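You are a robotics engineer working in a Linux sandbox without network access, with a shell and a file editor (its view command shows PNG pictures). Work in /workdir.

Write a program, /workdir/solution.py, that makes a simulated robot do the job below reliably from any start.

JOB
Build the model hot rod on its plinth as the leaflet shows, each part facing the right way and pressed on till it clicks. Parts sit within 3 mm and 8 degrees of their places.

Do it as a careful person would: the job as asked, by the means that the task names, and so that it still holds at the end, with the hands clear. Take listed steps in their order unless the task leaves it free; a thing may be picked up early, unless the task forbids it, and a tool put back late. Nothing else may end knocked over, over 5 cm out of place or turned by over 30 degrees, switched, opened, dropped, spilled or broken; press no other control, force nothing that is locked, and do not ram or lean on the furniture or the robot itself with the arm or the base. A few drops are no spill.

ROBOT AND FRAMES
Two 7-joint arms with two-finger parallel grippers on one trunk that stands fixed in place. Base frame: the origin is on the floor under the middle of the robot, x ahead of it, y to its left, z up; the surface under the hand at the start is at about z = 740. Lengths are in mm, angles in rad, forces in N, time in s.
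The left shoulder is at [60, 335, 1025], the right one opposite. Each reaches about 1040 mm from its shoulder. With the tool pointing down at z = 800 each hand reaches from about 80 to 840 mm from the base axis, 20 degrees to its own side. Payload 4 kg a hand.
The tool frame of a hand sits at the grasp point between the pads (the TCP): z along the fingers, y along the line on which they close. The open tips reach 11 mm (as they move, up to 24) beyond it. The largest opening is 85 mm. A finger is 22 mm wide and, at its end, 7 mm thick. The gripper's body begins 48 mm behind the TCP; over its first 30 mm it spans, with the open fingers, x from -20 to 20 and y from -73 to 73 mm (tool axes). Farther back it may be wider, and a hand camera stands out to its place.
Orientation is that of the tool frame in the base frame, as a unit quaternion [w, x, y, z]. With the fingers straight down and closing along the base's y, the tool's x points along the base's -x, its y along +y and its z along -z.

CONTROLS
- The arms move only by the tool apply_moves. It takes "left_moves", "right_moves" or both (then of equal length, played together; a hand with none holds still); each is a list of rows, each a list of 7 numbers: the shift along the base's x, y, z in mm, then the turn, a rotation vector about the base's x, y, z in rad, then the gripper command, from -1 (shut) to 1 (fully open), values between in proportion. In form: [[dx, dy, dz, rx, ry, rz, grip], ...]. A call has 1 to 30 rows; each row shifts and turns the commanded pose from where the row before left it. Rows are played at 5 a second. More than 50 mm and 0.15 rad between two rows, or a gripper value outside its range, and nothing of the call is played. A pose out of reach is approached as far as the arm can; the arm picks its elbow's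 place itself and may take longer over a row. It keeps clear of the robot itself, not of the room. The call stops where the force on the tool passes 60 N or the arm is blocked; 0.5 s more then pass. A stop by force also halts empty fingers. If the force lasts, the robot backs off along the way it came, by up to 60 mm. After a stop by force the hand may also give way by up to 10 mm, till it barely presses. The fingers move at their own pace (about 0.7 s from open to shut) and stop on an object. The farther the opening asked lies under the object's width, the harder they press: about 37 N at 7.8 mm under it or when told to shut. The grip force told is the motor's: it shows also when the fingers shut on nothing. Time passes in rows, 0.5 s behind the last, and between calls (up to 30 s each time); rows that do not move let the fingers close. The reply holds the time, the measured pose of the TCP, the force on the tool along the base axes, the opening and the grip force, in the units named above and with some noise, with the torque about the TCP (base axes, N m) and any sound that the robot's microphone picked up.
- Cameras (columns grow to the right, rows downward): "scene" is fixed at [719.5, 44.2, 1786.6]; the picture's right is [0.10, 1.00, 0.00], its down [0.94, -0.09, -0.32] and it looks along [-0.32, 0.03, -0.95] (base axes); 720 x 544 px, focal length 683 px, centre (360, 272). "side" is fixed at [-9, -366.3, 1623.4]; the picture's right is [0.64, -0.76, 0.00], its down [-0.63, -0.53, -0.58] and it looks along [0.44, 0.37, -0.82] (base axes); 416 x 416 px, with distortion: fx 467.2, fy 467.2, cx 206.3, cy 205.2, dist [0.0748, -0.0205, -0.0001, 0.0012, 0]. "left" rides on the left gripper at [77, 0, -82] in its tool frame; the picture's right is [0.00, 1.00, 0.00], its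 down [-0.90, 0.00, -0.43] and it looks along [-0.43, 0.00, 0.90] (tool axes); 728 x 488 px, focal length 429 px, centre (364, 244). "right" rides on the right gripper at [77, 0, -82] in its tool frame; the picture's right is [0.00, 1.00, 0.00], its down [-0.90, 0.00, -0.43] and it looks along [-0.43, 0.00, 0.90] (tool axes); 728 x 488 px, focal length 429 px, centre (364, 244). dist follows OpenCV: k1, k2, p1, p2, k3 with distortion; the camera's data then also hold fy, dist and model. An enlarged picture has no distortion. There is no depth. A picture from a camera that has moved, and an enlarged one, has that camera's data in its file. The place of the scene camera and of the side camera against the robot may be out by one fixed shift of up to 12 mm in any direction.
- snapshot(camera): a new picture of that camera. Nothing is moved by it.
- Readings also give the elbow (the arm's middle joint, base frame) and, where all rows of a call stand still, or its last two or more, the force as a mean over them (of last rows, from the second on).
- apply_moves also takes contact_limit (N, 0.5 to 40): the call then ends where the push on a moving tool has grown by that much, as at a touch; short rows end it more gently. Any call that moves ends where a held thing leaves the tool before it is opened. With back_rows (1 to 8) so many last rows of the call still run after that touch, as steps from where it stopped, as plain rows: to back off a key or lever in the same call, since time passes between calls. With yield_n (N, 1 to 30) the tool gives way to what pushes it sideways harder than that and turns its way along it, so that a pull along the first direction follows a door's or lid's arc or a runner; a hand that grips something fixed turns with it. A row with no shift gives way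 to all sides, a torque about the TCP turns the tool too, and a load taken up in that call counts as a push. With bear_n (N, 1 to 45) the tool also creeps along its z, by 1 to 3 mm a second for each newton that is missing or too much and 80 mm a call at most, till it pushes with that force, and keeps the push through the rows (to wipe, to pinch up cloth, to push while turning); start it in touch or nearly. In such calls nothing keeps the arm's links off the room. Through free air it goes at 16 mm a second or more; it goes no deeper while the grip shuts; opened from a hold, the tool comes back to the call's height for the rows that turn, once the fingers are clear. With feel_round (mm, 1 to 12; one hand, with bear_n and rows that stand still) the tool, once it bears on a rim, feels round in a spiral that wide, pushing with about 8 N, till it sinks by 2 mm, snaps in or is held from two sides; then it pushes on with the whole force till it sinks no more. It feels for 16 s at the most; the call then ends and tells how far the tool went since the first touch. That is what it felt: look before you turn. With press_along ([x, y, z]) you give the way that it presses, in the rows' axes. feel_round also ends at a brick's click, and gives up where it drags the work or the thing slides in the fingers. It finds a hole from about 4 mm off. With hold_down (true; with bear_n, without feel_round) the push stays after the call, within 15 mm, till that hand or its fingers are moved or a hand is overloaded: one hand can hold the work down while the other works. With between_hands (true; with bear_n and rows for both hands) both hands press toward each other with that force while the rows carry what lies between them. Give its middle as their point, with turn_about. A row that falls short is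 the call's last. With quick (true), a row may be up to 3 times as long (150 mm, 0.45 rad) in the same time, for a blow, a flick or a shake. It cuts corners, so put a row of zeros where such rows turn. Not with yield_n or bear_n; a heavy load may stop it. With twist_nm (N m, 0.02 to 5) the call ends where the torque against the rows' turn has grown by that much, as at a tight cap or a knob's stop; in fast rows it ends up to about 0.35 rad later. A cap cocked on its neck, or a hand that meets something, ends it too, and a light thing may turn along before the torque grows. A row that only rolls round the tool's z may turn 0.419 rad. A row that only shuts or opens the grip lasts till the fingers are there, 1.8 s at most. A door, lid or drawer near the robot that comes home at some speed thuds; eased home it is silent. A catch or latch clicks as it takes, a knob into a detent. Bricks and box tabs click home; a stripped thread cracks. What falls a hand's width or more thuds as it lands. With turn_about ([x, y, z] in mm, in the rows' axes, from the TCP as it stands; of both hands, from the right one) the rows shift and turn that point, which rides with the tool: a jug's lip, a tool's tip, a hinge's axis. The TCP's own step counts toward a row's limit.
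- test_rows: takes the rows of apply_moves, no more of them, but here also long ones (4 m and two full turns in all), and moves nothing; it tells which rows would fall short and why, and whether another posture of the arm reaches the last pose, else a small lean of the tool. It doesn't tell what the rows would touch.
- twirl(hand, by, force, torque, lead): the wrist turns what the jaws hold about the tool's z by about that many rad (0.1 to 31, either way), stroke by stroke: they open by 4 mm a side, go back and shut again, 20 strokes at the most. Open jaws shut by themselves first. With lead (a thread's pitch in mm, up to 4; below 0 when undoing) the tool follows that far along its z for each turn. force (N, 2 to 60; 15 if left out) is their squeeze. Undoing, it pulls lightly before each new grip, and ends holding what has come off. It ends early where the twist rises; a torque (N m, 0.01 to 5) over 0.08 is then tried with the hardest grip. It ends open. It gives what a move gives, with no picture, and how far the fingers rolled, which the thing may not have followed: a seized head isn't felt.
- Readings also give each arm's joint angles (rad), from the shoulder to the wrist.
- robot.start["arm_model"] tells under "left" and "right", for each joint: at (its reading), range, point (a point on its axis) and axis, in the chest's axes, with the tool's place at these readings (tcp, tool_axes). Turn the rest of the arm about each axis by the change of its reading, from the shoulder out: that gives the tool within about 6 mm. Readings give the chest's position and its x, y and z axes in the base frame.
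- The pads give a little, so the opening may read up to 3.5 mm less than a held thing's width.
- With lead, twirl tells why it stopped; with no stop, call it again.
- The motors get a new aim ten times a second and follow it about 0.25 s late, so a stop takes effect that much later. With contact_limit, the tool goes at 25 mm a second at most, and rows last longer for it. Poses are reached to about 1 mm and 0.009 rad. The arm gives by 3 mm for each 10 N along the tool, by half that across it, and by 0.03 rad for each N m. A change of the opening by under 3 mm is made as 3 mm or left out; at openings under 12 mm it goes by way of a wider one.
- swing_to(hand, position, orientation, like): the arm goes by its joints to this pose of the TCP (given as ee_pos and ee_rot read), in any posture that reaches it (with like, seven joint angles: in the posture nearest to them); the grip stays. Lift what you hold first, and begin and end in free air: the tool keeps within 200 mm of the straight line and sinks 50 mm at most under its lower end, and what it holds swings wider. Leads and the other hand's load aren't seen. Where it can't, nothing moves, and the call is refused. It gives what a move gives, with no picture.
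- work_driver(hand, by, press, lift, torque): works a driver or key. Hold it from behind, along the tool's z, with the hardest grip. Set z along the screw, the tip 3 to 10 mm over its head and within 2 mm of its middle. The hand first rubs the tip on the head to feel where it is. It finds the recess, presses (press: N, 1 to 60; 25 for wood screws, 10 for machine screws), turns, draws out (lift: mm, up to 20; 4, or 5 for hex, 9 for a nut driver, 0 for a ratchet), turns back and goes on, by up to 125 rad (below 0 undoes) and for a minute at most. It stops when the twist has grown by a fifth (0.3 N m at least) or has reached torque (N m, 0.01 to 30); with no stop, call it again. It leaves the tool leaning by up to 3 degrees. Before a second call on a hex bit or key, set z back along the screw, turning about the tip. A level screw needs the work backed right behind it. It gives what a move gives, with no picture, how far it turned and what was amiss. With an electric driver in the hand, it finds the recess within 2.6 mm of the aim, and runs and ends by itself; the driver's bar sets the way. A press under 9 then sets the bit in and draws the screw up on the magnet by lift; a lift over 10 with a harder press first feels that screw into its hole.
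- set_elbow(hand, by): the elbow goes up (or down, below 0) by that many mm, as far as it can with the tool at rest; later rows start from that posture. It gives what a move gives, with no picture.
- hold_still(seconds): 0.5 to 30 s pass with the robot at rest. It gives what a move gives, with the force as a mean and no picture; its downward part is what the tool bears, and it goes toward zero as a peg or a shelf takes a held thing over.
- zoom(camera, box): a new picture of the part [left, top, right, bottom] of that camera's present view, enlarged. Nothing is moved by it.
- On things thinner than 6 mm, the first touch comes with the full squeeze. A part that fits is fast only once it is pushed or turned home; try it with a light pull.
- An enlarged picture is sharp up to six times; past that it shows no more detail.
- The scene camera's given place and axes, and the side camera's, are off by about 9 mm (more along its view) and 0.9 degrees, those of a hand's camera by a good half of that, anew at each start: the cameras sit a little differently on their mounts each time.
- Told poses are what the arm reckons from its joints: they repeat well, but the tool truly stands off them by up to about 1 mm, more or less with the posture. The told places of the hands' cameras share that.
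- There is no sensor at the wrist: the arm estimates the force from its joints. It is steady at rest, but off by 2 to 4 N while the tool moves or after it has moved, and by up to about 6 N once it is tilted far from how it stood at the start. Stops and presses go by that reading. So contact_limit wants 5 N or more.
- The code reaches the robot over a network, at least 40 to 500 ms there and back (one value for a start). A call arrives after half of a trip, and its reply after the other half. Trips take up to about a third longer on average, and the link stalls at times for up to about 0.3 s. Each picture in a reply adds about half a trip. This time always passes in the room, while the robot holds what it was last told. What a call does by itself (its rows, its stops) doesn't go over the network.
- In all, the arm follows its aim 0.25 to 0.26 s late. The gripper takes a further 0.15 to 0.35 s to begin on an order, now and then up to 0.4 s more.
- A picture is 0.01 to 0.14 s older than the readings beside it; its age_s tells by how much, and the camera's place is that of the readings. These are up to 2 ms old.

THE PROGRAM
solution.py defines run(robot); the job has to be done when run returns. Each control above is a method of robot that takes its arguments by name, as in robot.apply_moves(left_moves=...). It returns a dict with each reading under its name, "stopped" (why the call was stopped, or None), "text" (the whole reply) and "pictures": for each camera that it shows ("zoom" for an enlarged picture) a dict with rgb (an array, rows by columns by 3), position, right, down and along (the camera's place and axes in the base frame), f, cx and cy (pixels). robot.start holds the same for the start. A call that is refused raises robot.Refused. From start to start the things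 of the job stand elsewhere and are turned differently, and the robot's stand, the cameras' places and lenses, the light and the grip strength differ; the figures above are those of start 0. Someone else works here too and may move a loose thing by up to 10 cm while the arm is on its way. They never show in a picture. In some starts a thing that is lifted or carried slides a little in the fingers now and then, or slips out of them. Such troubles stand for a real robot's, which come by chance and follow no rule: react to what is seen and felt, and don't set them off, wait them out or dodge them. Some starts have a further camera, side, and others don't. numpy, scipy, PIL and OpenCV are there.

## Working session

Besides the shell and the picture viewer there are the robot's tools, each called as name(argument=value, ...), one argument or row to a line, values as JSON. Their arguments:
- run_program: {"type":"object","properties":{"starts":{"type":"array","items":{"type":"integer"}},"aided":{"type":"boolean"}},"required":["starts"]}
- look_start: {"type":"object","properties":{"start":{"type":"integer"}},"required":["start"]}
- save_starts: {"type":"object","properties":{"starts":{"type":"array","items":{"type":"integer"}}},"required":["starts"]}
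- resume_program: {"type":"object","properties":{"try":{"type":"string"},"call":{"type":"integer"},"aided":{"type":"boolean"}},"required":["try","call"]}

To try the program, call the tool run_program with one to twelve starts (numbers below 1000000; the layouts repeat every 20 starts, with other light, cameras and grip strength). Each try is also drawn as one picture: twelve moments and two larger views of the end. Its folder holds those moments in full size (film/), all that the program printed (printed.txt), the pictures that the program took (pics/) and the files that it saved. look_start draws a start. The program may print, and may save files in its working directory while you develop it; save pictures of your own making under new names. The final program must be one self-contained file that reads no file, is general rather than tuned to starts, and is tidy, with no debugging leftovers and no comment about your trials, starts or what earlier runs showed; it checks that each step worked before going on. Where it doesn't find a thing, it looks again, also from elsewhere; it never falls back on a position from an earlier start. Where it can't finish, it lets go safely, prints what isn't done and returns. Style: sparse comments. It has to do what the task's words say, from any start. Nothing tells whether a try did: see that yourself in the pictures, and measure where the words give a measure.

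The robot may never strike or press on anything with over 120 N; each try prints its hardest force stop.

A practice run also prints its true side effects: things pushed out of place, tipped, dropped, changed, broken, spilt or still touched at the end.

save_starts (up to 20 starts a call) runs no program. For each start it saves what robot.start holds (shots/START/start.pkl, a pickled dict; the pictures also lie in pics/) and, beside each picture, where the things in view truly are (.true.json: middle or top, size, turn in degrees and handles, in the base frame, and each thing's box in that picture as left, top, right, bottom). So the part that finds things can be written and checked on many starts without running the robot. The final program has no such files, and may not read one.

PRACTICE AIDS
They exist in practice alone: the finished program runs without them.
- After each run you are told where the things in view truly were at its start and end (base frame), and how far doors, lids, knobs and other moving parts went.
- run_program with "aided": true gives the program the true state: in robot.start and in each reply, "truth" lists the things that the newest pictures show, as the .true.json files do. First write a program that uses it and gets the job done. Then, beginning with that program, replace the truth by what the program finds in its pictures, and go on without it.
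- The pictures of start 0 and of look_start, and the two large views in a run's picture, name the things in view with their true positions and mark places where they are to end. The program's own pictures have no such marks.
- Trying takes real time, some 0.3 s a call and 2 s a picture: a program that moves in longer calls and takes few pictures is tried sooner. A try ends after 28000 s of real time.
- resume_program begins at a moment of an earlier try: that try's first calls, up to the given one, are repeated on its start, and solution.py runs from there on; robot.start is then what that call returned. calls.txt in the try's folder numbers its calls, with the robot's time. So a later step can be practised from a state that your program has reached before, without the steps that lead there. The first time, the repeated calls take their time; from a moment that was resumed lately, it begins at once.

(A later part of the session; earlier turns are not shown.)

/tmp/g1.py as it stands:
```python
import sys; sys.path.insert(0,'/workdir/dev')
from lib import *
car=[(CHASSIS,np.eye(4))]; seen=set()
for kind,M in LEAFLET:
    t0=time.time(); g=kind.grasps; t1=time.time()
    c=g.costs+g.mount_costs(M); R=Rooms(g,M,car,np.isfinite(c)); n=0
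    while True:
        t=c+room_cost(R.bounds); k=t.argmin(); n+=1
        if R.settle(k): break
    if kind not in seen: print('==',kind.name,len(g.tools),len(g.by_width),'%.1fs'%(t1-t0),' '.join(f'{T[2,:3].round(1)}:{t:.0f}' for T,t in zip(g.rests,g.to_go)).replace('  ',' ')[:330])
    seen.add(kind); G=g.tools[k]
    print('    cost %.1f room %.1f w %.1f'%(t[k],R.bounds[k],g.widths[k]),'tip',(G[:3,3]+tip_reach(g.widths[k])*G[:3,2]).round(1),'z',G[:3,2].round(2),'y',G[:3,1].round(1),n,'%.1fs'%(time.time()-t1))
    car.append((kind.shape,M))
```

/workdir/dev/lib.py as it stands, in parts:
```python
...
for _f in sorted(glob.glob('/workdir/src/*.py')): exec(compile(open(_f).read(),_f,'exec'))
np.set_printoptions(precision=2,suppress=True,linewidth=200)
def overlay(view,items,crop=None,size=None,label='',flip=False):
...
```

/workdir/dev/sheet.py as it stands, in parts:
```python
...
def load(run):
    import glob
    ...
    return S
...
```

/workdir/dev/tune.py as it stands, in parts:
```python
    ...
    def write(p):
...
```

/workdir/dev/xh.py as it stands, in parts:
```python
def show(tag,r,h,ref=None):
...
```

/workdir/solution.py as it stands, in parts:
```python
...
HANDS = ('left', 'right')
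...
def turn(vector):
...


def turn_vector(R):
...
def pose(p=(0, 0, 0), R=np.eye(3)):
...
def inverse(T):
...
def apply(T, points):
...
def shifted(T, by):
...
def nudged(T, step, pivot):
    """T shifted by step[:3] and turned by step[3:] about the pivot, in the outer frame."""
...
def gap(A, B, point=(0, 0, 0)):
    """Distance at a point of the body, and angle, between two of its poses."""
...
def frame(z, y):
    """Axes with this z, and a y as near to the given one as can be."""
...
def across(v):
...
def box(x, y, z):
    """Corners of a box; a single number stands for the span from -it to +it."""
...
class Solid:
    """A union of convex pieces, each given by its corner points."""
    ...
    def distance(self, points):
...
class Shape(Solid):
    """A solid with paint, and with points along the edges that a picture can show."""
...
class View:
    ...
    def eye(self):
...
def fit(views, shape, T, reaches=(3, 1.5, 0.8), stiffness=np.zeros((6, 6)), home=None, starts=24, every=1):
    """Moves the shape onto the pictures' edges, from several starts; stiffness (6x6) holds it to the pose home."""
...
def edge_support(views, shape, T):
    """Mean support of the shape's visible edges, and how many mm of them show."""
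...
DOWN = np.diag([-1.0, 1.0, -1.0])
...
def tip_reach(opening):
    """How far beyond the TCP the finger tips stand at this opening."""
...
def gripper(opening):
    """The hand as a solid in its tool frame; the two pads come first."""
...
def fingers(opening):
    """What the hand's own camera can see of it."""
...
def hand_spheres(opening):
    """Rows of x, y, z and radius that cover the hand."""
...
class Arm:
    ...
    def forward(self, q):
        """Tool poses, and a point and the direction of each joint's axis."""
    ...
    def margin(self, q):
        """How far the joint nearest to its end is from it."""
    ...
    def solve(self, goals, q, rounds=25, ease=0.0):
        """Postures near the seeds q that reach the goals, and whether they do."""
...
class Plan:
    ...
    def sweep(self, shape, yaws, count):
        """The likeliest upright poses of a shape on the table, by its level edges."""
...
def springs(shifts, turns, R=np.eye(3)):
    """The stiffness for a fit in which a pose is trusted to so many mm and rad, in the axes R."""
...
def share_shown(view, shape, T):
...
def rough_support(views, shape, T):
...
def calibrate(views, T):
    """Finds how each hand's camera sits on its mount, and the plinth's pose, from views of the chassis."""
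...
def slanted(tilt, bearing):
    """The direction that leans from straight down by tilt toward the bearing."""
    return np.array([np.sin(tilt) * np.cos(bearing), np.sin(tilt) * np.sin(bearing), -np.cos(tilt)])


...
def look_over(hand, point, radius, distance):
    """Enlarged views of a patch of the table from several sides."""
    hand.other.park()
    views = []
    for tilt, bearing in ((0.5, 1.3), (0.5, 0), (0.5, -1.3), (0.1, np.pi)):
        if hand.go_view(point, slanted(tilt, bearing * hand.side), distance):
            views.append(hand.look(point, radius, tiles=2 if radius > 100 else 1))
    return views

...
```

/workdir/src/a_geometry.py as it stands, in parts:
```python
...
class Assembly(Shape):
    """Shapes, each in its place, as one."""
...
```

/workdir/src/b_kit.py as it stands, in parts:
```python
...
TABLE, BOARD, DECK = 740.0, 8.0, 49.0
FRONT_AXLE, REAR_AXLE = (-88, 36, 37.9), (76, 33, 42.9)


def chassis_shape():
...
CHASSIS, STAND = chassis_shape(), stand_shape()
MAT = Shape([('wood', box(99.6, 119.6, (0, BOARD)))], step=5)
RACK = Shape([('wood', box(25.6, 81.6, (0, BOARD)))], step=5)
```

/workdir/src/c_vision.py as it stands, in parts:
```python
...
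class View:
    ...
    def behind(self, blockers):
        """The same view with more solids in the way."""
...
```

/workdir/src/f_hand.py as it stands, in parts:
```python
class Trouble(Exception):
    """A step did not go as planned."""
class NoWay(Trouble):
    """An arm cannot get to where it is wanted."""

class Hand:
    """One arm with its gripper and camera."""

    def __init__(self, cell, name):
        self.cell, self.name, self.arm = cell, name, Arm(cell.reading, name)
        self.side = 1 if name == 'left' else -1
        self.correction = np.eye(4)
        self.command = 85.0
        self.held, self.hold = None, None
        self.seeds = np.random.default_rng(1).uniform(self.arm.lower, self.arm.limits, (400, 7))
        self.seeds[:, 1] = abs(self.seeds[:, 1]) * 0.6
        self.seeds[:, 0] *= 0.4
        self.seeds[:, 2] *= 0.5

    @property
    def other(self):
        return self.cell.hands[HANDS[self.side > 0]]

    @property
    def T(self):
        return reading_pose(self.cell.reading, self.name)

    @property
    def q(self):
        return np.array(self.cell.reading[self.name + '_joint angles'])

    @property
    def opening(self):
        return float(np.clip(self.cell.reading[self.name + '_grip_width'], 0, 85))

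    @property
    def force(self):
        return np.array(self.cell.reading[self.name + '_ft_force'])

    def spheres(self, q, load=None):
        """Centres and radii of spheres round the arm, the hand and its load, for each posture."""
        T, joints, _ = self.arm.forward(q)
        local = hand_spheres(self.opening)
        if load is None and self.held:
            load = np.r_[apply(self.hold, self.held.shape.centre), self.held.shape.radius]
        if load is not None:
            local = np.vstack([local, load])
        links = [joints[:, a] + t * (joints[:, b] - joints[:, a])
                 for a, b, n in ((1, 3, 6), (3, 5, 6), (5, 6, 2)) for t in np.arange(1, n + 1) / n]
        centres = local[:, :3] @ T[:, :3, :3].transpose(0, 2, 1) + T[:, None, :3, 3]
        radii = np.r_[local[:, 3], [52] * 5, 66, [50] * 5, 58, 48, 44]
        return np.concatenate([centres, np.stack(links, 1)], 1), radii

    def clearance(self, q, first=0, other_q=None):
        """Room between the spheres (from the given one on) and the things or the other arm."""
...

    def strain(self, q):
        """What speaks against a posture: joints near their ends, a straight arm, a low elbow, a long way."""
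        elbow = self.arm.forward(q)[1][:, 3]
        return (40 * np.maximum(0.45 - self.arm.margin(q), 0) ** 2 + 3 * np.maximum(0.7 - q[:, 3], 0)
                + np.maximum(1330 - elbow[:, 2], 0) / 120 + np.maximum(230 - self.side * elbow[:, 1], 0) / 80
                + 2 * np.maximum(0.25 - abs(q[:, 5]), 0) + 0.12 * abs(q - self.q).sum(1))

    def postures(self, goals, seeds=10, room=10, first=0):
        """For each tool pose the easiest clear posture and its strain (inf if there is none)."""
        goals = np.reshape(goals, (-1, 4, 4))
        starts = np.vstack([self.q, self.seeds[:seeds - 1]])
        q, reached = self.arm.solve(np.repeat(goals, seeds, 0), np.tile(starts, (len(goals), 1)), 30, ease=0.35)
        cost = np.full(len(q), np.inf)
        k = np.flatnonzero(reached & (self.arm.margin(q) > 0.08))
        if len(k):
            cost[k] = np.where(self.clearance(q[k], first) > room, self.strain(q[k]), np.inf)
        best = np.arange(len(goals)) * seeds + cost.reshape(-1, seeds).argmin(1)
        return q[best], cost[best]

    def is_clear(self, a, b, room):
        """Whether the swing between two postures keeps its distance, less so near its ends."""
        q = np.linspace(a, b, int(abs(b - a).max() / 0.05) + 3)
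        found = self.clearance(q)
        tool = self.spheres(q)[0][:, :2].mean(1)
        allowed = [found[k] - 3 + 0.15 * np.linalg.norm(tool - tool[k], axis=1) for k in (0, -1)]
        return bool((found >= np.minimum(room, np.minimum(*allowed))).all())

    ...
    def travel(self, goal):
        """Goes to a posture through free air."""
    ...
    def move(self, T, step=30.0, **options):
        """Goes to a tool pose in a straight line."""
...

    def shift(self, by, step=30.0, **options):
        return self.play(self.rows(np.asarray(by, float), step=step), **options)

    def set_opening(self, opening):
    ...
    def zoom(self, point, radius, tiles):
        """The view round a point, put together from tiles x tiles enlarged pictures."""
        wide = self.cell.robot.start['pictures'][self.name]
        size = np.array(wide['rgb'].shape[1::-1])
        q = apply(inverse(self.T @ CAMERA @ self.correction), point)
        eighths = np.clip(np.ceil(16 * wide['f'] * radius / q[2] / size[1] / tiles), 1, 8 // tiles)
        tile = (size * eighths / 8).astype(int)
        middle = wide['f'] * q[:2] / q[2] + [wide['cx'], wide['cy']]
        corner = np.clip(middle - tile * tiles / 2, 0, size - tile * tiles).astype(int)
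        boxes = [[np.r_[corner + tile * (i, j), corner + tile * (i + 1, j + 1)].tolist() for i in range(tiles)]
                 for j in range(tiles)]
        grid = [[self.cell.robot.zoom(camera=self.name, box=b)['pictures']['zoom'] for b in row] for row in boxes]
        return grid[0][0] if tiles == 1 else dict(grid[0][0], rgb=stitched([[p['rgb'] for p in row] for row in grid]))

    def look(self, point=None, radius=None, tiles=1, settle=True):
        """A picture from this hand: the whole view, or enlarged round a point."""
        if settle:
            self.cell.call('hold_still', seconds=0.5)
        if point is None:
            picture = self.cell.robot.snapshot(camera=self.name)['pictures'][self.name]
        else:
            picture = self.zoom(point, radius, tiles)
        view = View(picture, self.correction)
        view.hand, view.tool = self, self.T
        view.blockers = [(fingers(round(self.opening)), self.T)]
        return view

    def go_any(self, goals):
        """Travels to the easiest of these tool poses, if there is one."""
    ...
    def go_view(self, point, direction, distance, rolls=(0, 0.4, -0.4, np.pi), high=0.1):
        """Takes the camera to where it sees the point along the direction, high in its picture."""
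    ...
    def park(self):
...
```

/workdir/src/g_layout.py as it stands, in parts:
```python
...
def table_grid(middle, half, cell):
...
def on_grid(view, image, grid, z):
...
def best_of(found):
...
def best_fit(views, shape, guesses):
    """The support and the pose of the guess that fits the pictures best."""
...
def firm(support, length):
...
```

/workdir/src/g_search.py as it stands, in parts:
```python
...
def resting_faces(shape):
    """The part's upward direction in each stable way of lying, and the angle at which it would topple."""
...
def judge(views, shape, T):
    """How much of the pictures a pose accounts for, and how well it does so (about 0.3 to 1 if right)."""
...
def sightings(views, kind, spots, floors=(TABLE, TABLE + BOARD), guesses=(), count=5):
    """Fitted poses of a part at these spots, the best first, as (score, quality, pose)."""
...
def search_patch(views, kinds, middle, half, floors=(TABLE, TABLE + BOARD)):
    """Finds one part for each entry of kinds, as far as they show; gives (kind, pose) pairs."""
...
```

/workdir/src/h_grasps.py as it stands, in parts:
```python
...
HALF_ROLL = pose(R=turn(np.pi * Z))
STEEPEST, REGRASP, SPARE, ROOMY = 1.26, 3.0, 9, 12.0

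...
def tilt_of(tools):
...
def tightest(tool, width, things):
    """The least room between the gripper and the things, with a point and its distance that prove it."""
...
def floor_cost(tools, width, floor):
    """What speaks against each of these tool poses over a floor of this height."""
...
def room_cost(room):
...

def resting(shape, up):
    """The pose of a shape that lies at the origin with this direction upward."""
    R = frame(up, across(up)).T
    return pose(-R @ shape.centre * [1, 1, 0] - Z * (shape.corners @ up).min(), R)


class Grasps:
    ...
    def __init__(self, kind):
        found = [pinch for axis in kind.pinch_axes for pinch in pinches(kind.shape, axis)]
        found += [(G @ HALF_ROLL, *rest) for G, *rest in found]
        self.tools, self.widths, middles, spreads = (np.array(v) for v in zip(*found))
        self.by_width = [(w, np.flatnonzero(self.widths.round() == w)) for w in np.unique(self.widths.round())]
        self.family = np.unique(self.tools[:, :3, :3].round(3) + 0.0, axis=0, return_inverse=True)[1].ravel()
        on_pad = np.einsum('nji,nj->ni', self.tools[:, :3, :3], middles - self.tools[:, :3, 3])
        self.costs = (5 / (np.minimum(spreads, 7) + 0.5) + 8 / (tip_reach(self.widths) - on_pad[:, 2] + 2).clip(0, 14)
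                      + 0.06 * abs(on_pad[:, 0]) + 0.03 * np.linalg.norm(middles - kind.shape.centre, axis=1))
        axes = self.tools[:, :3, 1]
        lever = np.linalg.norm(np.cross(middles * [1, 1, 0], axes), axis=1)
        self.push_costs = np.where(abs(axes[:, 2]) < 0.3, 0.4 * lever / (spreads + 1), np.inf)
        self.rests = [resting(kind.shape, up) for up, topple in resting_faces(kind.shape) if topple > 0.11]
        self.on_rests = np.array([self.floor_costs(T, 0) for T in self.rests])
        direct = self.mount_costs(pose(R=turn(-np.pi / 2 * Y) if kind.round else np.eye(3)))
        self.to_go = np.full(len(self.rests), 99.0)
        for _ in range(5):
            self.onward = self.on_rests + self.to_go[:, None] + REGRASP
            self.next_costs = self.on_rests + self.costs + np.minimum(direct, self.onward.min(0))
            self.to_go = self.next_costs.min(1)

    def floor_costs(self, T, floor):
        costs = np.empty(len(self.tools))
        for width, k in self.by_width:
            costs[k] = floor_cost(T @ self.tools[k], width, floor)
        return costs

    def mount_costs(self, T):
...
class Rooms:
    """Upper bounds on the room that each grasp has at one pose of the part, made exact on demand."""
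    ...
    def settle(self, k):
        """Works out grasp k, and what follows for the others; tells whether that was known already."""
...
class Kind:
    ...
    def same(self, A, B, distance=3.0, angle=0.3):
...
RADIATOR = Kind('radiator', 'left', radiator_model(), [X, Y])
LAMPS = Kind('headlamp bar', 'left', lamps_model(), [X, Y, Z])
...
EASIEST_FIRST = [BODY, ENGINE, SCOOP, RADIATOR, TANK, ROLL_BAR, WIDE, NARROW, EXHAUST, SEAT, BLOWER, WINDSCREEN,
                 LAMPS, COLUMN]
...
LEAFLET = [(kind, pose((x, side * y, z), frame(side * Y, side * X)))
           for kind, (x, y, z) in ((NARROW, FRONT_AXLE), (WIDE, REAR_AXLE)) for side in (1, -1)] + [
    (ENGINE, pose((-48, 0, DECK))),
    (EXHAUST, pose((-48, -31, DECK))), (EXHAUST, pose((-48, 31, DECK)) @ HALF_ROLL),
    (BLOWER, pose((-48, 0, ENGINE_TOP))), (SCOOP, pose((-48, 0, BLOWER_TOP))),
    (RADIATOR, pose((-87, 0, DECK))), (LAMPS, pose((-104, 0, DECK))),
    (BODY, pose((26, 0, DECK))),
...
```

```bash
cd /workdir; python3 - <<'E'
s=open('/workdir/src/h_grasps.py').read()
a=s.index("        self.rests = [resting("); b=s.index("    def floor_costs(self")
s=s[:a]+'''        faces = [face for face in resting_faces(kind.shape) if face[1] > 0.11] + [(X, 0)] * kind.round
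        self.rests = [resting(kind.shape, frame(up, across(up)).T) for up, _ in faces]
        self.releases = [(k, T, 0.3 / (topple + 0.1)) for k, (T, (_, topple)) in enumerate(zip(self.rests, faces))]
        for k, (up, topple) in enumerate(faces):
            self.releases += [(k, resting(kind.shape, self.rests[k][:3, :3] @ turn(lean * axis)), 0.3 / topple + 2)
                              for axis in kind.pinch_axes if abs(axis @ up) < 0.25 and topple > 0.25
                              for lean in min(0.26, 0.55 * topple) * np.array([1, -1])]
        on_rests = np.array([self.floor_costs(T, 0) for T in self.rests]) + self.costs
        letting_go = np.array([self.floor_costs(T, 0) + cost + REGRASP for _, T, cost in self.releases])
        direct = self.mount_costs(pose(R=turn(-np.pi / 2 * Y) if kind.round else np.eye(3)))
        self.to_go = np.full(len(self.rests), 99.0)
        for _ in range(5):
            self.onward = letting_go + self.to_go[[k for k, _, _ in self.releases], None]
            totals = on_rests + np.minimum(direct, self.onward.min(0))
            self.to_go, self.next = totals.min(1), totals.argmin(1)

'''+s[b:]
s=s.replace('''def resting(shape, up):
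    """The pose of a shape that lies at the origin with this direction upward."""
    R = frame(up, across(up)).T
    return pose(-R @ shape.centre * [1, 1, 0] - Z * (shape.corners @ up).min(), R)''','''def resting(shape, R):
    """The pose of a shape, so turned, that touches the floor under the origin."""
    return pose(-R @ shape.centre * [1, 1, 0] - Z * (shape.corners @ R[2]).min(), R)''')
s=s.replace("(RADIATOR, pose((-87, 0, DECK))), (LAMPS, pose((-104, 0, DECK))),","(LAMPS, pose((-104, 0, DECK))), (RADIATOR, pose((-87, 0, DECK))),")
s=s.replace("STEEPEST, REGRASP, SPARE, ROOMY = 1.26, 3.0, 9, 12.0","STEEPEST, REGRASP, SPARE, ROOMY = 1.26, 4.0, 9, 12.0")
open('/workdir/src/h_grasps.py','w').write(s)

s=open('/workdir/src/f_hand.py').read()
a=s.index("    def spheres(self"); b=s.index("    def strain(self")
s=s[:a]+'''    @property
    def own_spheres(self):
        """Spheres round the hand and its load, in the tool frame."""
        spheres = hand_spheres(self.opening)
        if self.held:
            shape = self.held.kind.shape
            spheres = np.vstack([spheres, np.r_[apply(self.hold, shape.centre), shape.radius]])
        return spheres

    def spheres(self, q):
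        """Centres and radii of spheres round the hand, its load and the arm, for each posture."""
        T, joints, _ = self.arm.forward(q)
        local = self.own_spheres
        links = [joints[:, a] + t * (joints[:, b] - joints[:, a])
                 for a, b, n in ((6, 5, 2), (5, 3, 6), (3, 1, 6)) for t in np.arange(n) / n]
        centres = local[:, :3] @ T[:, :3, :3].transpose(0, 2, 1) + T[:, None, :3, 3]
        radii = np.r_[local[:, 3], 44, 48, 58, [50] * 5, 66, [52] * 5]
        return np.concatenate([centres, np.stack(links, 1)], 1), radii

    def clearance(self, q, low=False, other_q=None):
        """Room to the things and to the other arm; in low postures the hand itself is among the things."""
        centres, radii = self.spheres(q)
        room = self.cell.room(centres, 30 if low else CLUTTER) - radii
        theirs, their_radii = self.other.spheres(self.other.q if other_q is None else other_q)
        apart = np.linalg.norm(centres[:, :, None] - theirs.reshape(-1, 3), axis=3) - np.tile(their_radii, len(theirs))
        return np.minimum(room[:, -12 if low else 0:].min(1), (apart.min(2) - radii).min(1))

'''+s[b:]
s=s.replace("def postures(self, goals, seeds=10, room=10, first=0):","def postures(self, goals, seeds=8, room=8, low=False, other_q=None):")
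s=s.replace("self.clearance(q[k], first) > room","self.clearance(q[k], low, other_q) > room")
s=s.replace('''    def is_clear(self, a, b, room):''','''    def above(self, tools):
        """The tool poses, each raised into free air."""
        local, raised, lifts = self.own_spheres, np.array(tools), np.arange(0, 260, 10)
        centres = local[:, :3] @ raised[:, :3, :3].transpose(0, 2, 1) + raised[:, None, :3, 3]
        free = (self.cell.room(centres + lifts[:, None, None, None] * Z) - local[:, 3]).min(2) > 12
        raised[:, 2, 3] += lifts[np.where(free.any(0), free.argmax(0), -1)]
        return raised

    def access(self, tools, backs, other_q=None):
        """For tool poses among the things: postures in free air and down there, and their strain."""
        low, strain = self.postures(tools, low=True, other_q=other_q)
        entries = np.array(tools)
        entries[:, :3, 3] += backs
        high, reached = self.arm.solve(self.above(entries), low)
        reached &= (self.arm.margin(high) > 0.08) & (self.clearance(high, other_q=other_q) > 6)
        return high, low, np.where(reached & (abs(high - low).max(1) < 1), strain, np.inf)

    def is_clear(self, a, b, room):''')
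s=s.replace('''    def shift(self, by''','''    def glide(self, T, touch=None):
        """A straight move that has to arrive; with touch it gives up at that much contact."""
        reply = self.move(T, **({'contact_limit': touch} if touch else {}))
        if reply['stopped'] or gap(self.T, T)[0] > 4:
            raise Trouble(f'the {self.name} hand did not get through: {reply["stopped"] or "out of reach"}')

    def shift(self, by''')
s=s.replace("        self.correction = np.eye(4)\n","        self.correction, self.wood = np.eye(4), None\n")
s=s.replace('''        view.blockers = [(fingers(round(self.opening)), self.T)]''','''        view.blockers = [(fingers(round(self.opening)), self.T), (gripper(round(self.other.opening)), self.other.T)]''')
open('/workdir/src/f_hand.py','w').write(s)
E
cat > src/h_kcell.py <<'E'


# ---------------------------------------------------------------- the work cell

CLUTTER = 75
CAR_ZONE = Solid([box(135, 62, (0, 118))])
STAND_ZONE = Shape([('any', np.vstack([box((-3, 400), 212, (0, 8)), box((153, 400), 212, (260, 270))]))], step=10)
ANY_STAND = Solid([box((530, 1100), (-450, 550), (TABLE, TABLE + 275))])


class Part:
    """A loose part; its pose is None while it is not known."""

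    def __init__(self, kind):
        self.kind, self.T, self.last_seen, self.sure = kind, None, None, False

    @property
    def centre(self):
        return apply(self.T, self.kind.shape.centre)


class Cell:
    """The robot, and what is known of the things on the table."""

    def __init__(self, robot):
        self.robot, self.reading, self.sounds = robot, robot.start, []
        self.hands = {name: Hand(self, name) for name in HANDS}
        self.plinth = self.stand = None
        self.mats, self.boards = {}, []
        self.parts = [Part(kind) for kind, _ in LEAFLET]
        self.built, self.car = [(CHASSIS, np.eye(4))], CHASSIS

    def call(self, control, **arguments):
        self.reading = getattr(self.robot, control)(**arguments)
        if self.reading.get('heard'):
            self.sounds.append(str(self.reading['heard']))
        return self.reading

    def room(self, points, clutter=CLUTTER):
        """Distance from the space that the things on the table may take up."""
        zones = [(ANY_STAND, np.eye(4)) if self.stand is None else (STAND_ZONE, self.stand)]
        if len(self.built) > 5:
            zones.append((CAR_ZONE, self.plinth))
        flat = points.reshape(-1, 3)
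        apart = [flat[:, 2] - TABLE - clutter] + [zone.distance(apply(inverse(T), flat)) for zone, T in zones]
        return np.min(apart, 0).reshape(points.shape[:-1])

    def loose(self, without=None):
        return [(part.kind.shape, part.T) for part in self.parts if part.T is not None and part is not without]

    def fixtures(self):
        return [(STAND_ZONE, self.stand)] + [(shape, self.plinth @ place) for shape, place in self.built]

    def things(self, without=None):
        return self.boards + self.fixtures() + self.loose(without)

    def floor_at(self, point, margin=25):
        """The height of the floor at a point, counting the boards that reach well beyond it."""
        on_board = any((abs(apply(inverse(T), point)[:2]) < shape.high[:2] - margin).all() for shape, T in self.boards)
        return TABLE + BOARD * on_board

    def add_to_car(self, part, place):
        self.parts.remove(part)
        self.built.append((part.kind.shape, place))
        self.car = Assembly(self.built)
E
rm src/h_cell.py
cat > src/i_survey.py <<'E'


# ---------------------------------------------------------------- getting to know the table

def slanted(tilt, bearing):
    """The direction that leans from straight down by tilt toward the bearing."""
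    return np.array([np.sin(tilt) * np.cos(bearing), np.sin(tilt) * np.sin(bearing), -np.cos(tilt)])


def overview(cell, by):
    views = []
    for hand in cell.hands.values():
        for x, y, direction in ((540, 60, (0.5, -0.2 * hand.side, -1)), (450, 310, (0.35, 0, -1))):
            if hand.go_view(np.array([x, 40 + y * hand.side, TABLE]) + by, direction, 480):
                views.append(hand.look())
    return views


def find_roughly(cell):
    """Looks for the plinth and the leaflet's stand behind it, from further places if need be."""
    views = [hand.look(settle=False) for hand in cell.hands.values()]
    for by in ((0, 0, 0), (-90, 0, 0), (60, 0, 30)):
        views += overview(cell, by)
        guesses = sweep(views, CHASSIS, (480, 40), (240, 330), np.arange(0, 360, 4), 4)
        support, plinth = best_of((rough_support(views, CHASSIS, T), T) for T in guesses)
        guesses = sweep(views, STAND, plinth[:2, 3] + (190, 0), (130, 200), np.arange(-24, 25, 3), 4)
        stand_support, stand = best_of((rough_support(views, STAND, T), T) for T in guesses)
        note('rough', support, stand_support)
        if support > 0.42 and stand_support > 0.3:
            break
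    if support < 0.38:
        raise Trouble('the plinth is not to be seen')
    cell.plinth, cell.stand = plinth, stand
    grid = table_grid(plinth[:2, 3], (120, 400), 10)
    for hand in cell.hands.values():
        hand.wood = np.median(np.vstack([on_grid(view, view.softened, grid, TABLE)[on_grid(view, view.free, grid, TABLE) > 0]
                                         for view in views if view.hand is hand]), axis=0)
    return views


def calibrate_cameras(cell, views):
    close, middle = [], apply(cell.plinth, (0, 0, 45))
    for hand in list(cell.hands.values())[::-1]:
        hand.other.park()
        for yaw, tilt, height in ((0, 0.15, 190), (1.4, 0, 105), (0, -0.2, 110), (-1.4, 0, 180)):
            axes = [turn(-tilt * Y) @ turn((yaw + a) * Z) @ DOWN for a in (0, 0.3, -0.3)]
            if hand.go_any([pose(middle - R @ (77 - 0.38 * (height + 82), 0, height), R) for R in axes]):
                close.append(hand.look(middle, 110, tiles=2))
    plinth = best_of((rough_support(close, CHASSIS, T), T) for T in (cell.plinth, cell.plinth @ HALF_ROLL))[1]
    cell.plinth = calibrate(close + [v for v in views if share_shown(v, CHASSIS, plinth) > 0.7], plinth)[0]
    for view in views:
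        view.T = view.told @ view.hand.correction
    cell.stand = best_fit(views, STAND, [cell.stand])[1]


def find_board(cell, views, shape, middle, half, degrees):
    views = [view.behind([(STAND, cell.stand), (CHASSIS, cell.plinth)] + cell.boards) for view in views]
    support, T = best_fit(views, shape, sweep(views, shape, middle, half, degrees, 3))
    note('board', support, T)
    return T if support > 0.2 else None


def look_over(hand, point, radius, distance, count=4):
    """Enlarged views of a patch of the table from several sides."""
    hand.other.park()
    views = []
    for tilt, bearing in ((0.5, 1.3), (0.5, 0), (0.5, -1.3), (0.1, np.pi), (0.45, 0.65), (0.45, -0.65), (0.2, 0)):
        if len(views) < count and hand.go_view(point, slanted(tilt, bearing * hand.side), distance):
            views.append(hand.look(point, radius, tiles=2 if radius > 100 else 1))
    if not views:
        raise NoWay(f'the {hand.name} camera cannot get over {point.round()}')
    return views


def take_stock(cell, views, middle, half, wanted):
    """Checks the parts that should lie in a patch of the table, and searches it for those wanted that are missing."""
    views = [view.behind([(STAND_ZONE, cell.stand), (cell.car, cell.plinth)]) for view in views]
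    for part in cell.parts:
        if part.T is not None and (abs(part.centre[:2] - middle) < half).all():
            shape, others = part.kind.shape, [view.behind(cell.loose(part)) for view in views]
            if sum(share_shown(view, shape, part.T) for view in others) > 1.5:
                T = fit(others, shape, part.T)
                part.last_seen, part.T = part.centre, T if judge(others, shape, T)[1] > 0.22 else None
    missing = [part for part in cell.parts if part.T is None and wanted(part) and part not in (
        hand.held for hand in cell.hands.values())]
    floors = [TABLE, TABLE + BOARD]
    if (abs(cell.plinth[:2, 3] - middle) < np.add(half, 60)).all() and any(part.last_seen is not None for part in missing):
        floors += [TABLE + 15.6, TABLE + DECK + 4]
    views = [view.behind(cell.loose()) for view in views]
    for kind, T in search_patch(views, [part.kind for part in missing], middle, half, floors):
        part = next(part for part in missing if part.kind is kind and part.T is None)
        part.T, part.sure = T, False
        note('found', kind.name, T)


def survey(cell):
    wide = find_roughly(cell)
    calibrate_cameras(cell, wide)
    for hand in cell.hands.values():
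        likely, degrees = cell.plinth[:2, 3] + (20, 290 * hand.side), np.arange(-9, 10, 3)
        mat = find_board(cell, wide, MAT, likely, (130, 150), degrees)
        middle = (likely if mat is None else mat[:2, 3]) + (-30, 0)
        views = look_over(hand, np.r_[middle, TABLE + 15], 230, 470)
        mat = cell.mats[hand.name] = find_board(cell, views + wide, MAT, middle + (30, 0), (90, 90), degrees)
        if mat is None:
            raise Trouble(f'the {hand.name} mat is not to be seen')
        cell.boards.append((MAT, mat))
        rack = find_board(cell, views + wide, RACK, mat[:2, 3] + (-175, 0), (60, 130), np.arange(-36, 37, 4))
        cell.boards += [] if rack is None else [(RACK, rack)]
        take_stock(cell, views, mat[:2, 3] + (-30, 0), (190, 180), lambda part: part.kind.side == hand.name)


def search_for(cell, part):
    """Looks for a missing part where it was last, and then all over the table."""
    sides = sorted(cell.mats, key=lambda name: name != part.kind.side)
    mats = [cell.mats[name][:2, 3] + (-30, 0) for name in sides]
    patches = [] if part.last_seen is None else [(part.last_seen[:2], 130)]
    patches += [(mats[0], 200), (cell.plinth[:2, 3] + (-40, 0), 200), (mats[1], 200)]
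    patches += [(mats[0] + (x, y), 150) for x in (-110, 130) for y in (-130, 130)]
    for middle, half in patches:
        hand = cell.hands['left' if middle[1] > cell.plinth[1, 3] else 'right']
        try:
            views = look_over(hand, np.r_[middle, TABLE + 15], half + 10, 170 + 1.5 * half)
        except NoWay:
            continue
        take_stock(cell, views, middle, (half, half), lambda other: other.last_seen is not None or other is part)
        if part.T is not None:
            return
    raise Lost(f'the {part.kind.name} is nowhere to be seen')


def level(T):
    return pose((*T[:2, 3], TABLE), frame(Z, T[:3, 1]))


def refit_car(cell, views, reaches, play):
    """Takes the car's pose afresh from these pictures, and tells how well they bear it out."""
    T = fit(views, cell.car, cell.plinth, reaches, springs((play, play, 1.5), (0.004, 0.004, play / 100)),
            level(cell.plinth), starts=8)
    support = firm(*edge_support(views, cell.car, T))
    note('car', support, apply(inverse(cell.plinth), T[:3, 3]))
    if support > 0.27:
        cell.plinth = T
    return support > 0.27


def search_for_car(cell, hand):
    views = look_over(hand, cell.plinth[:3, 3] + 30 * Z, 230, 470, count=3)
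    views = [view.behind([(STAND_ZONE, cell.stand)]) for view in views]
    guesses = sweep(views, CHASSIS, cell.plinth[:2, 3], (130, 130), np.arange(0, 360, 4), 4)
    support, T = best_fit(views, cell.car, [cell.plinth] + guesses + [T @ HALF_ROLL for T in guesses])
    if support < 0.25:
        raise Trouble('the car is not to be seen')
    cell.plinth = T
E
cat > src/j_plan.py <<'E'


# ---------------------------------------------------------------- planning

def spun(kind, T):
    """The poses to try for a part: a wheel's spin is free, and its x axis is best upward."""
    if not kind.round:
        return [T]
    axle = T[:3, 2]
    T = pose(T[:3, 3], frame(axle, np.cross(axle, Z) if abs(axle[2]) < 0.999 else Y))
    return [T] if abs(axle[2]) < 0.5 else [T @ twin for twin in kind.twins[::4]]


def strains(hand, grasps, T, costs, backs):
    """What the arm has against each grasp on a part at T, going by the best one of each orientation."""
    order = np.argsort(costs)[:np.isfinite(costs).sum()]
    families, first = np.unique(grasps.family[order], return_index=True)
    found = np.full(grasps.family.max() + 1, np.inf)
    if len(order):
        tools = T @ grasps.tools[order[first]]
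        found[families] = 0.6 * hand.access(tools, backs(tools))[2]
    return found[grasps.family]


def along_tool(tools):
    return -40 * tools[..., :3, 2]


def free_spots(cell, hand, part, count=7):
    """Places on and beside the hand's mat with most room for the part, and what speaks against each."""
    radius = part.kind.shape.radius
    on_mat = table_grid((0, 0), (MAT.high[:2] - radius) // 15 * 15, 15).reshape(-1, 2)
    beside = table_grid((0, hand.side * (MAT.high[1] + radius + 20)), (60, 0), 20).reshape(-1, 2)
    spots = apply(cell.mats[hand.name], [(*xy, BOARD) for xy in on_mat] + [(*xy, 0) for xy in beside])
    spots[:, 2] = [TABLE + BOARD] * len(on_mat) + [TABLE] * len(beside)
    others = np.vstack([apply(T, shape.edge_points[::3]) for shape, T in cell.fixtures() + cell.loose(part)])
    free = cKDTree(others[:, :2]).query(spots[:, :2])[0] - radius
    costs = np.where(free > 8, 40 / np.clip(free, 8, 70), np.inf) + 0.3 * (spots[:, 2] == TABLE)
    found = []
    while len(found) < count and np.isfinite(costs.min()):
        found.append((spots[costs.argmin()], costs.min()))
        costs[np.linalg.norm(spots - found[-1][0], axis=1) < 35] = np.inf
    return found


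def find_spot(cell, hand, part, grip, width, release):
    """Where to let the part go so that it can be taken up well again: its pose then and at rest, and a posture."""
    grasps, things = part.kind.grasps, cell.things(part)
    rest, T, _ = grasps.releases[release]
    again, again_width = grasps.rests[rest] @ grasps.tools[grasps.next[rest]], grasps.widths[grasps.next[rest]]
    options = [(pose(spot, turn(a * np.pi / 6 * Z)), cost) for spot, cost in free_spots(cell, hand, part) for a in range(12)]
    if not options:
        return None
    places, costs = (np.array(v) for v in zip(*options))
    high, _, strain = hand.access(places @ T @ grip, 20 * Z)
    costs = costs + 0.6 * strain
    k = np.flatnonzero(np.isfinite(costs))
    if len(k):
        costs[k] += 0.6 * hand.access(places[k] @ again, along_tool(places[k] @ again))[2]
    best, least = None, np.inf
    for k in np.argsort(costs):
        if costs[k] + 2 * room_cost(ROOMY) >= least:
            break
        cost = costs[k] + room_cost(tightest(places[k] @ T @ grip, width, things)[0])
        cost += room_cost(tightest(places[k] @ again, again_width, things)[0])
        if cost < least:
            best, least = (places[k] @ T, places[k] @ grasps.rests[rest], high[k]), cost
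    return best


def plan_pick(cell, hand, part, place, things):
    """The best grasp: the tool's pose, the width, and the way to let go on the table (None: onto the car)."""
    grasps, plans = part.kind.grasps, []
    for T in spun(part.kind, part.T):
        pick = grasps.costs + grasps.floor_costs(T, cell.floor_at(part.centre))
        pick += strains(hand, grasps, T, pick, along_tool)
        M = T if place is None else cell.plinth @ place
        mount = np.where(np.isfinite(pick) & (place is not None), grasps.mount_costs(M), np.inf)
        mount += strains(hand, grasps, M, mount + grasps.costs, lambda _: 25 * M[:3, 2])
        at_pick, at_mount = Rooms(grasps, T, things, np.isfinite(pick)), Rooms(grasps, M, things, np.isfinite(mount))
        onward, spot_searches = grasps.onward + 3, 0
        elsewhere = onward.min(0)
        while spot_searches < 8:
            direct = mount + room_cost(at_mount.bounds)
            total = pick + room_cost(at_pick.bounds) + np.minimum(direct, elsewhere)
            k = total.argmin()
            if not np.isfinite(total[k]):
                break
            if not at_pick.settle(k) or (direct[k] <= elsewhere[k] and not at_mount.settle(k)):
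                continue
            release = None if direct[k] <= elsewhere[k] else onward[:, k].argmin()
            if release is None or find_spot(cell, hand, part, grasps.tools[k], grasps.widths[k], release):
                plans.append((total[k], T, T @ grasps.tools[k], grasps.widths[k], release))
                break
            onward[release, grasps.family == grasps.family[k]] = np.inf
            elsewhere, spot_searches = onward.min(0), spot_searches + 1
    if not plans:
        raise Hemmed(f'no way to take the {part.kind.name}')
    cost, part.T, *plan = min(plans, key=lambda found: found[0])
    note('plan', part.kind.name, hand.name, cost, 'up', part.T[2, :3], 'tilt', np.degrees(tilt_of(plan[0])), 'w', plan[1],
         'room', tightest(plan[0], plan[1], things)[0], None if plan[2] is None else grasps.releases[plan[2]][1][2, :3])
    return plan


def plan_hold_down(cell, worker, tool, entry):
    """How the other hand can press the chassis down near the work: both arms' postures, and its tool's pose."""
    helper, things = worker.other, cell.things(worker.held)
    high, low, strain = worker.access(tool[None], entry[:3, 3] - tool[:3, 3])
    if not np.isfinite(strain[0]):
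        raise NoWay('the axle is out of reach')
    theirs = np.vstack([high, low, (high + low) / 2])
    centres, radii = worker.spheres(theirs)
    work_x, local, options = apply(inverse(cell.plinth), tool[:3, 3])[0], hand_spheres(0), []
    leans = [np.zeros(3)] + [turn(a * np.pi / 4 * Z) @ X * lean for lean in (0.3, 0.55, 0.8) for a in range(8)]
    for (x, z), lean, roll in itertools.product(HOLD_DOWN_SPOTS, leans, range(4)):
        R = cell.plinth[:3, :3] @ turn(lean) @ turn(roll * np.pi / 2 * Z) @ DOWN
        tips = box(11, 7.5, (tip_reach(0),) * 2) @ R.T
        T = pose(apply(cell.plinth, (x, 0, z)) - tips[tips[:, 2] < tips[:, 2].min() + 0.5].mean(0), R)
        apart = np.linalg.norm(apply(T, local[:, :3])[:, None, None] - centres, axis=3) - radii - local[:, 3, None, None]
        if apart.min() > 10:
            options.append((abs(x - work_x) / 20 + 2 * lean @ lean + 10 / min(apart.min(), 30), T))
    options.sort(key=lambda option: option[0])
    for first in range(0, len(options), 80):
        costs, tools = (np.array(v) for v in zip(*options[first:first + 80]))
        postures, _, strain = helper.access(tools, 20 * Z, theirs)
        for k in np.argsort(costs + 0.4 * strain)[:np.isfinite(strain).sum()]:
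            if tightest(shifted(tools[k], 4 * Z), 0, things)[0] > 1.5:
                note('hold down', costs[k], strain[k], apply(inverse(cell.plinth), tools[k][:3, 3]), np.degrees(tilt_of(tools[k])))
                return high[0], postures[k], tools[k]
    raise NoWay('no way to hold the plinth')
E
python3 - <<'E'
s=open('/workdir/src/f_hand.py').read()
s=s.replace('''class Hand:''','''class Hemmed(NoWay):
    """A part cannot be taken where it lies."""


class Lost(Trouble):
    """A part cannot be found."""


class Hand:''')
open('/workdir/src/f_hand.py','w').write(s)
s=open('/workdir/src/b_kit.py').read()
s=s.replace("REAR_AXLE = (-88, 36, 37.9), (76, 33, 42.9)\n","REAR_AXLE = (-88, 36, 37.9), (76, 33, 42.9)\nHOLD_DOWN_SPOTS = [(x, DECK) for x in (-71, -26, -2, 55)] + [(-48, DECK + 5), (26, DECK + 5), (-125, 15.6), (124, 15.6)]\n")
open('/workdir/src/b_kit.py','w').write(s)
E
cat > src/k_work.py <<'E'


# ---------------------------------------------------------------- handling the parts

def examine(cell, hand, part, tool):
    """Takes the part's pose afresh from two places over the coming grasp."""
    kind, views = part.kind, []
    hover = hand.T
    for side in (1, -1):
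        hand.move(hand.above([hover @ pose((-15, 40 * side, 0))])[0])
        views.append(hand.look(part.centre, kind.shape.radius + 14).behind(cell.fixtures() + cell.loose(part)))
    floors = [TABLE, TABLE + BOARD, apply(part.T, kind.shape.corners)[:, 2].min()]
    found = sightings(views, kind, [part.centre[:2]], floors, [part.T])
    favour = 1.12 if part.sure else 1.03
    _, quality, T = max(found, key=lambda f: f[0] * (favour if kind.same(f[2], part.T, 8, 0.5) else 1))
    note('examine', kind.name, quality, gap(T, part.T, kind.shape.centre), [round(f[0]) for f in found], show=(views, kind.shape, T))
    part.last_seen = part.centre
    if quality < 0.3:
        part.T = None
        raise Trouble(f'the {kind.name} is not where it was')
    part.T = T


def take(cell, hand, part, place):
    """Picks the part up; gives the way to let it go on the table, or None if it can go onto the car."""
    hand.other.park()
    looked = None
    for _ in range(4):
        tool, width, release = plan_pick(cell, hand, part, place, cell.things(part))
        if looked is not None and np.less(gap(looked, tool), (25, 0.3)).all():
            break
        high, _, strain = hand.access(tool[None], along_tool(tool))
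        if not np.isfinite(strain[0]):
            raise NoWay(f'the {part.kind.name} is out of reach')
        hand.travel(high[0])
        hand.command = 85
        examine(cell, hand, part, tool)
        looked = tool
    else:
        raise Trouble(f'the pictures of the {part.kind.name} disagree')
    near = shifted(tool, 0.7 * along_tool(tool))
    hand.command = min(max(width + SPARE, 15), 85)
    hand.glide(hand.above([shifted(tool, along_tool(tool))])[0])
    hand.glide(near, touch=10)
    hand.move(near)
    hand.glide(tool, touch=8)
    hold = inverse(hand.T) @ part.T
    hand.set_opening(0)
    note('grip', hand.opening, width, cell.reading[hand.name + '_grip_force'], hand.force)
    part.last_seen, part.T = part.centre, None
    if not width - 5.5 < hand.opening < width + 3 or hand.opening < 1.5:
        hand.set_opening(min(max(width, hand.opening) + SPARE, 85))
        part.T, part.sure = hand.T @ hold, False
        raise Trouble(f'the {part.kind.name} is not in the grip')
    hand.held, hand.hold, hand.width = part, hold, width
    hand.glide(shifted(hand.T, 25 * Z))
    hand.glide(hand.above([hand.T])[0])
    return release


def check_hold(hand):
    """Finds how the part sits in the fingers now."""
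    shape, T, R = hand.held.kind.shape, hand.T @ hand.hold, hand.T[:3, :3]
    if hand.opening < max(hand.width - 8, 1.5):
        raise Trouble(f'the {hand.held.kind.name} has slipped out')
    views = [hand.look(apply(T, shape.centre), shape.radius + 10)]
    free_spin = 0.0 if hand.held.kind.round else 1.0
    snug, loose = springs((0.8, 0.6, 0.8), (0.03, 0.04, 0.03), R), springs((6, 1, 6), (0.05, 0.01 + 0.3 * free_spin, 0.05), R)
    found = [fit(views, shape, T, (2, 1, 0.6), snug), fit(views, shape, T, (5, 2, 1, 0.6), loose, starts=60)]
    supports = [edge_support(views, shape, found[0])[0], edge_support(views, shape, found[1])[0] - 0.03]
    if max(supports) < 0.45:
        for dx, dz, angle in itertools.product((-6, 0, 6), (-5, 0, 5, 10), (-0.7, -0.35, 0, 0.35, 0.7)):
            start = nudged(T, np.r_[R @ (dx, 0, dz), angle * R[:, 1]], apply(hand.T, 10 * Z))
            found.append(fit(views, shape, start, (4, 2, 1), loose, every=2))
            supports.append(edge_support(views, shape, found[-1])[0] - 0.06)
    best = found[np.argmax(supports)]
    note('hold', supports[:2], max(supports), (apply(best, shape.centre) - apply(T, shape.centre)) @ R,
         np.degrees(turn_vector(best[:3, :3] @ T[:3, :3].T)) @ R, show=(views, shape, best))
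    if max(supports) < 0.3:
        raise Trouble(f'the {hand.held.kind.name} is not to be made out in the grip')
    hand.hold = inverse(hand.T) @ best


def let_go(hand, T):
    """Opens the fingers, leaving the part at T, and rises into free air."""
    part = hand.held
    hand.set_opening(min(max(hand.opening, hand.width) + SPARE - 1, 85))
    hand.held, part.T, part.last_seen = None, T, apply(T, part.kind.shape.centre)
    hand.move(shifted(hand.T, along_tool(hand.T)))
    hand.move(hand.above([hand.T])[0])


def put_down(cell, hand, release=None):
    """Sets the held part down in a free spot, in the way given if its hold allows that."""
    part, grasps = hand.held, hand.held.kind.grasps
    for _ in range(3):
        grip = inverse(hand.hold)
        costs = np.array([floor_cost((T @ grip)[None], hand.width - 1, -0.8)[0] + cost + grasps.to_go[rest] - 5 * (k == release)
                          for k, (rest, T, cost) in enumerate(grasps.releases)])
        spots = (find_spot(cell, hand, part, grip, hand.width, k) for k in np.argsort(costs)[:np.isfinite(costs).sum()])
        spot = next((spot for spot in spots if spot), None)
        if spot is None:
            raise NoWay(f'no place for the {part.kind.name}')
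        T, at_rest, posture = spot
        hand.travel(posture)
        check_hold(hand)
        tool = T @ inverse(hand.hold)
        if np.less(gap(tool, T @ grip), (2, 0.06)).all():
            break
    hand.glide(shifted(tool, 6 * Z), touch=10)
    hand.move(shifted(tool, 3 * Z))
    reply = hand.shift(-7 * Z, step=1.0, contact_limit=5)
    note('down', hand.T[:3, 3] - tool[:3, 3], hand.force, reply['stopped'])
    hand.shift(1.5 * Z)
    let_go(hand, at_rest)
    part.sure = True
E
cat > dev/dev.py <<'E'


import pickle as _pk, time as _time, os as _os
_REC=[]; _IMS=[]; _T0=_time.time(); _CELL=[None]; _N=[0]
def _fmt(x):
    if isinstance(x,np.ndarray) and x.shape==(4,4): return str(x[:3,3].round(1))+str(np.degrees(turn_vector(x[:3,:3])).round(0))
    if isinstance(x,np.ndarray): return str(x.round(2) if abs(x).max()<3 else x.round(1))
    if isinstance(x,(list,tuple)): return '('+' '.join(map(_fmt,x))+')'
    if isinstance(x,(float,np.floating)): return '%.2f'%x
    return str(x)
def note(*a,show=None):
    c=_CELL[0]; line=' '.join(map(_fmt,a))
    with open('log.txt','a') as f: f.write('%d t%.0f r%.0f v%d '%(_N[0],c.reading['time_s'] if c else 0,_time.time()-_T0,len(_REC))+line+'\n')
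    if show is not None:
        with open('fits.pkl','ab') as f: _pk.dump((a[0],[v.number for v in show[0]],next((k.name for k in EASIEST_FIRST if k.shape is show[1]),'car'),show[2],line),f)
_look=Hand.look
def _rec_look(self,*a,**k):
    v=_look(self,*a,**k); R=v.told[:3,:3]; c=self.cell
    r=dict(tag='',hand=self.name,tool=v.tool,opening=self.opening,corr=self.correction.copy(),time=c.reading['time_s'],wood=self.wood,other=(self.other.T,self.other.opening),
        held=(self.held.kind.name if self.held else None,self.hold),plinth=c.plinth,built=len(c.built),
        pic=dict(rgb=cv2.imencode('.jpg',v.rgb[...,::-1],[1,95])[1],position=v.told[:3,3],right=R[:,0],down=R[:,1],along=R[:,2],f=v.f,cx=v.middle[0]+.5,cy=v.middle[1]+.5))
    with open('views.pkl','ab') as f: _pk.dump(r,f)
    v.number=len(_REC); _REC.append(0)
    return v
Hand.look=_rec_look
class _Counting:
    def __init__(s,r,start=None): s._r=r; s.start=start or r.start; s.Refused=r.Refused
    def __getattr__(s,n):
        f=getattr(s._r,n)
        def g(**k):
            _N[0]+=1
            r=f(**k)
            if r.get('stopped') or r.get('heard'): note('   !',n,str(r.get('stopped'))[:150],r.get('heard') or '')
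            return r
        return g
def _state(c):
    st={k:v for k,v in c.robot.start.items() if k!='pictures'}
    st['pictures']={h:dict(c.robot.start['pictures'][h],rgb=np.zeros_like(c.robot.start['pictures'][h]['rgb'])) for h in HANDS}
    return dict(start=st,n=_N[0],plinth=c.plinth,stand=c.stand,mats=c.mats,boards=[(s is MAT,T) for s,T in c.boards],built=len(c.built),
        parts=[(EASIEST_FIRST.index(p.kind),p.T,p.last_seen,p.sure) for p in c.parts],
        hands={n:(h.correction,h.wood,h.command,c.parts.index(h.held) if h.held else None,h.hold,getattr(h,'width',0)) for n,h in c.hands.items()},reading={k:v for k,v in c.reading.items() if k!='pictures'})
def checkpoint(c,name):
    _pk.dump(_state(c),open(f'state_{name}.pkl','wb')); note('== checkpoint',name)
def restore(robot,path):
    S=_pk.load(open(path,'rb')); now=robot.start
    c=Cell(_Counting(robot,S['start'])); c.reading=now or S['reading']; _N[0]=S['n']; _CELL[0]=c
    c.plinth,c.stand,c.mats=S['plinth'],S['stand'],S['mats']; c.boards=[(MAT if m else RACK,T) for m,T in S['boards']]
    c.built+=[(k.shape,T) for k,T in LEAFLET[:S['built']-1]]; c.car=Assembly(c.built); c.parts=[]
    for k,T,seen,sure in S['parts']:
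        p=Part(EASIEST_FIRST[k]); p.T,p.last_seen,p.sure=T,seen,sure; c.parts.append(p)
    for n,(corr,wood,cmd,held,hold,w) in S['hands'].items():
        h=c.hands[n]; h.correction,h.wood,h.command,h.hold,h.width=corr,wood,cmd,hold,w; h.held=None if held is None else c.parts[held]
    return c
def fresh(robot):
    c=_CELL[0]=Cell(_Counting(robot)); return c
E
cat > dev/x1.py <<'E'
def run(robot):
    c=fresh(robot); survey(c); checkpoint(c,'s'); print([p.kind.name for p in c.parts if p.T is None])
    h=c.hands['left']; kind,place=LEAFLET[0]; part=next(p for p in c.parts if p.kind is kind)
    print(take(c,h,part,place)); check_hold(h); checkpoint(c,'w')
E
cat > mk.sh <<'E'
#!/bin/bash
# usage: mk.sh [extra files]
cat /workdir/src/*.py /workdir/dev/dev.py $@ > /workdir/solution.py
python3 -m py_compile /workdir/solution.py
E
./mk.sh dev/x1.py; sed -i 's/^np.set_printoptions/def note(*a,show=None): print(*[round(x,2) if isinstance(x,float) else x for x in a])\nnp.set_printoptions/' dev/lib.py; python3 /tmp/g1.py | grep == | cut -c1-250
```

```text
== narrow wheel 4504 1 0.4s [ 0. 0. -1.]:9 [-0. -0. 1.]:9 [1. 0. 0.]:2
== wide wheel 5460 1 0.7s [ 0. 0. -1.]:8 [-0. -0. 1.]:8 [1. 0. 0.]:2
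== engine block 17560 4 1.6s [-0. -0.9 0.3]:4 [0. 0.9 0.3]:4 [-0. -0. 1.]:2 [-0. -0.3 -1. ]:13 [-0.  0.3 -1. ]:13 [ 0.9 0. -0.4]:10 [ 0. 0. -1.]:14
== exhaust 13764 3 1.0s [-0.  1.  0.1]:7 [0. 0. 1.]:2 [-0. -1. -0.2]:13 [ 1.  0. -0.1]:10 [-1.  0. -0.1]:10
== blower 27122 5 1.7s [0. 0. 1.]:2 [ 0. -1. 0.]:9 [0. 1. 0.]:9 [-1. 0. 0.]:7 [-0.  0.5 -0.8]:17 [-0. -0.5 -0.8]:17 [ 0. -0. -1.]:16 [ 1. -0. -0.]:7
== air scoop 17384 7 1.2s [-0.4 -0. -0.9]:16 [-0.2 1.  0.1]:8 [-0.2 -1.  0.1]:8 [-0. 0. 1.]:3 [ 1. -0. 0.]:14 [0.8 0. 0.6]:7 [-1. -0.  0.3]:5
== headlamp bar 16048 6 1.0s [-1. 0. 0.]:11 [ 1. -0. -0.]:12 [-0. 0. 1.]:3
== radiator 30706 2 1.3s [ 1. -0. 0.]:9 [-1. -0. -0.]:9 [-0. -0. 1.]:1 [ 0. -1. 0.]:7 [ 0. 1. -0.]:7 [ 0.  0.4 -0.9]:15 [ 0. -0.4 -0.9]:15
== body 38764 2 2.8s [0. 0. 1.]:2 [-0. 0. -1.]:15 [ 0. -1. 0.]:7 [-0. 1. 0.]:7 [-1. 0. 0.]:7 [1. 0. 0.]:7
== steering column 14130 3 0.5s [-0. -1.  0.1]:9 [0. 1. 0.1]:9 [-1.  0.  0.2]:7 [ 1. 0. -0.]:10 [-0. 0. 1.]:4 [-0.4 -0. -0.9]:16
== seat 38880 5 1.6s [-0. 1. 0.]:8 [-0. -1. -0.]:8 [-1. -0. 0.]:7 [ 0.8 0. -0.6]:13 [-0. -0. 1.]:2
== windscreen 16956 2 1.0s [-1. -0. 0.]:9 [ 0.9 -0. -0.4]:21 [0. 0. 1.]:2
== tank 18624 4 1.0s [-1. -0.  0.1]:6 [ 1. -0.  0.1]:6 [-0. -0. 1.]:2 [ 0. -1. 0.]:7 [-0. 1. -0.]:7 [-0. -0. -1.]:15
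== roll bar 30184 4 1.5s [ 1.  0. -0.1]:13 [-1. -0. -0.1]:13 [0. 0. 1.]:2 [-0. 1. -0.]:8 [ 0. -1. -0.]:8
```

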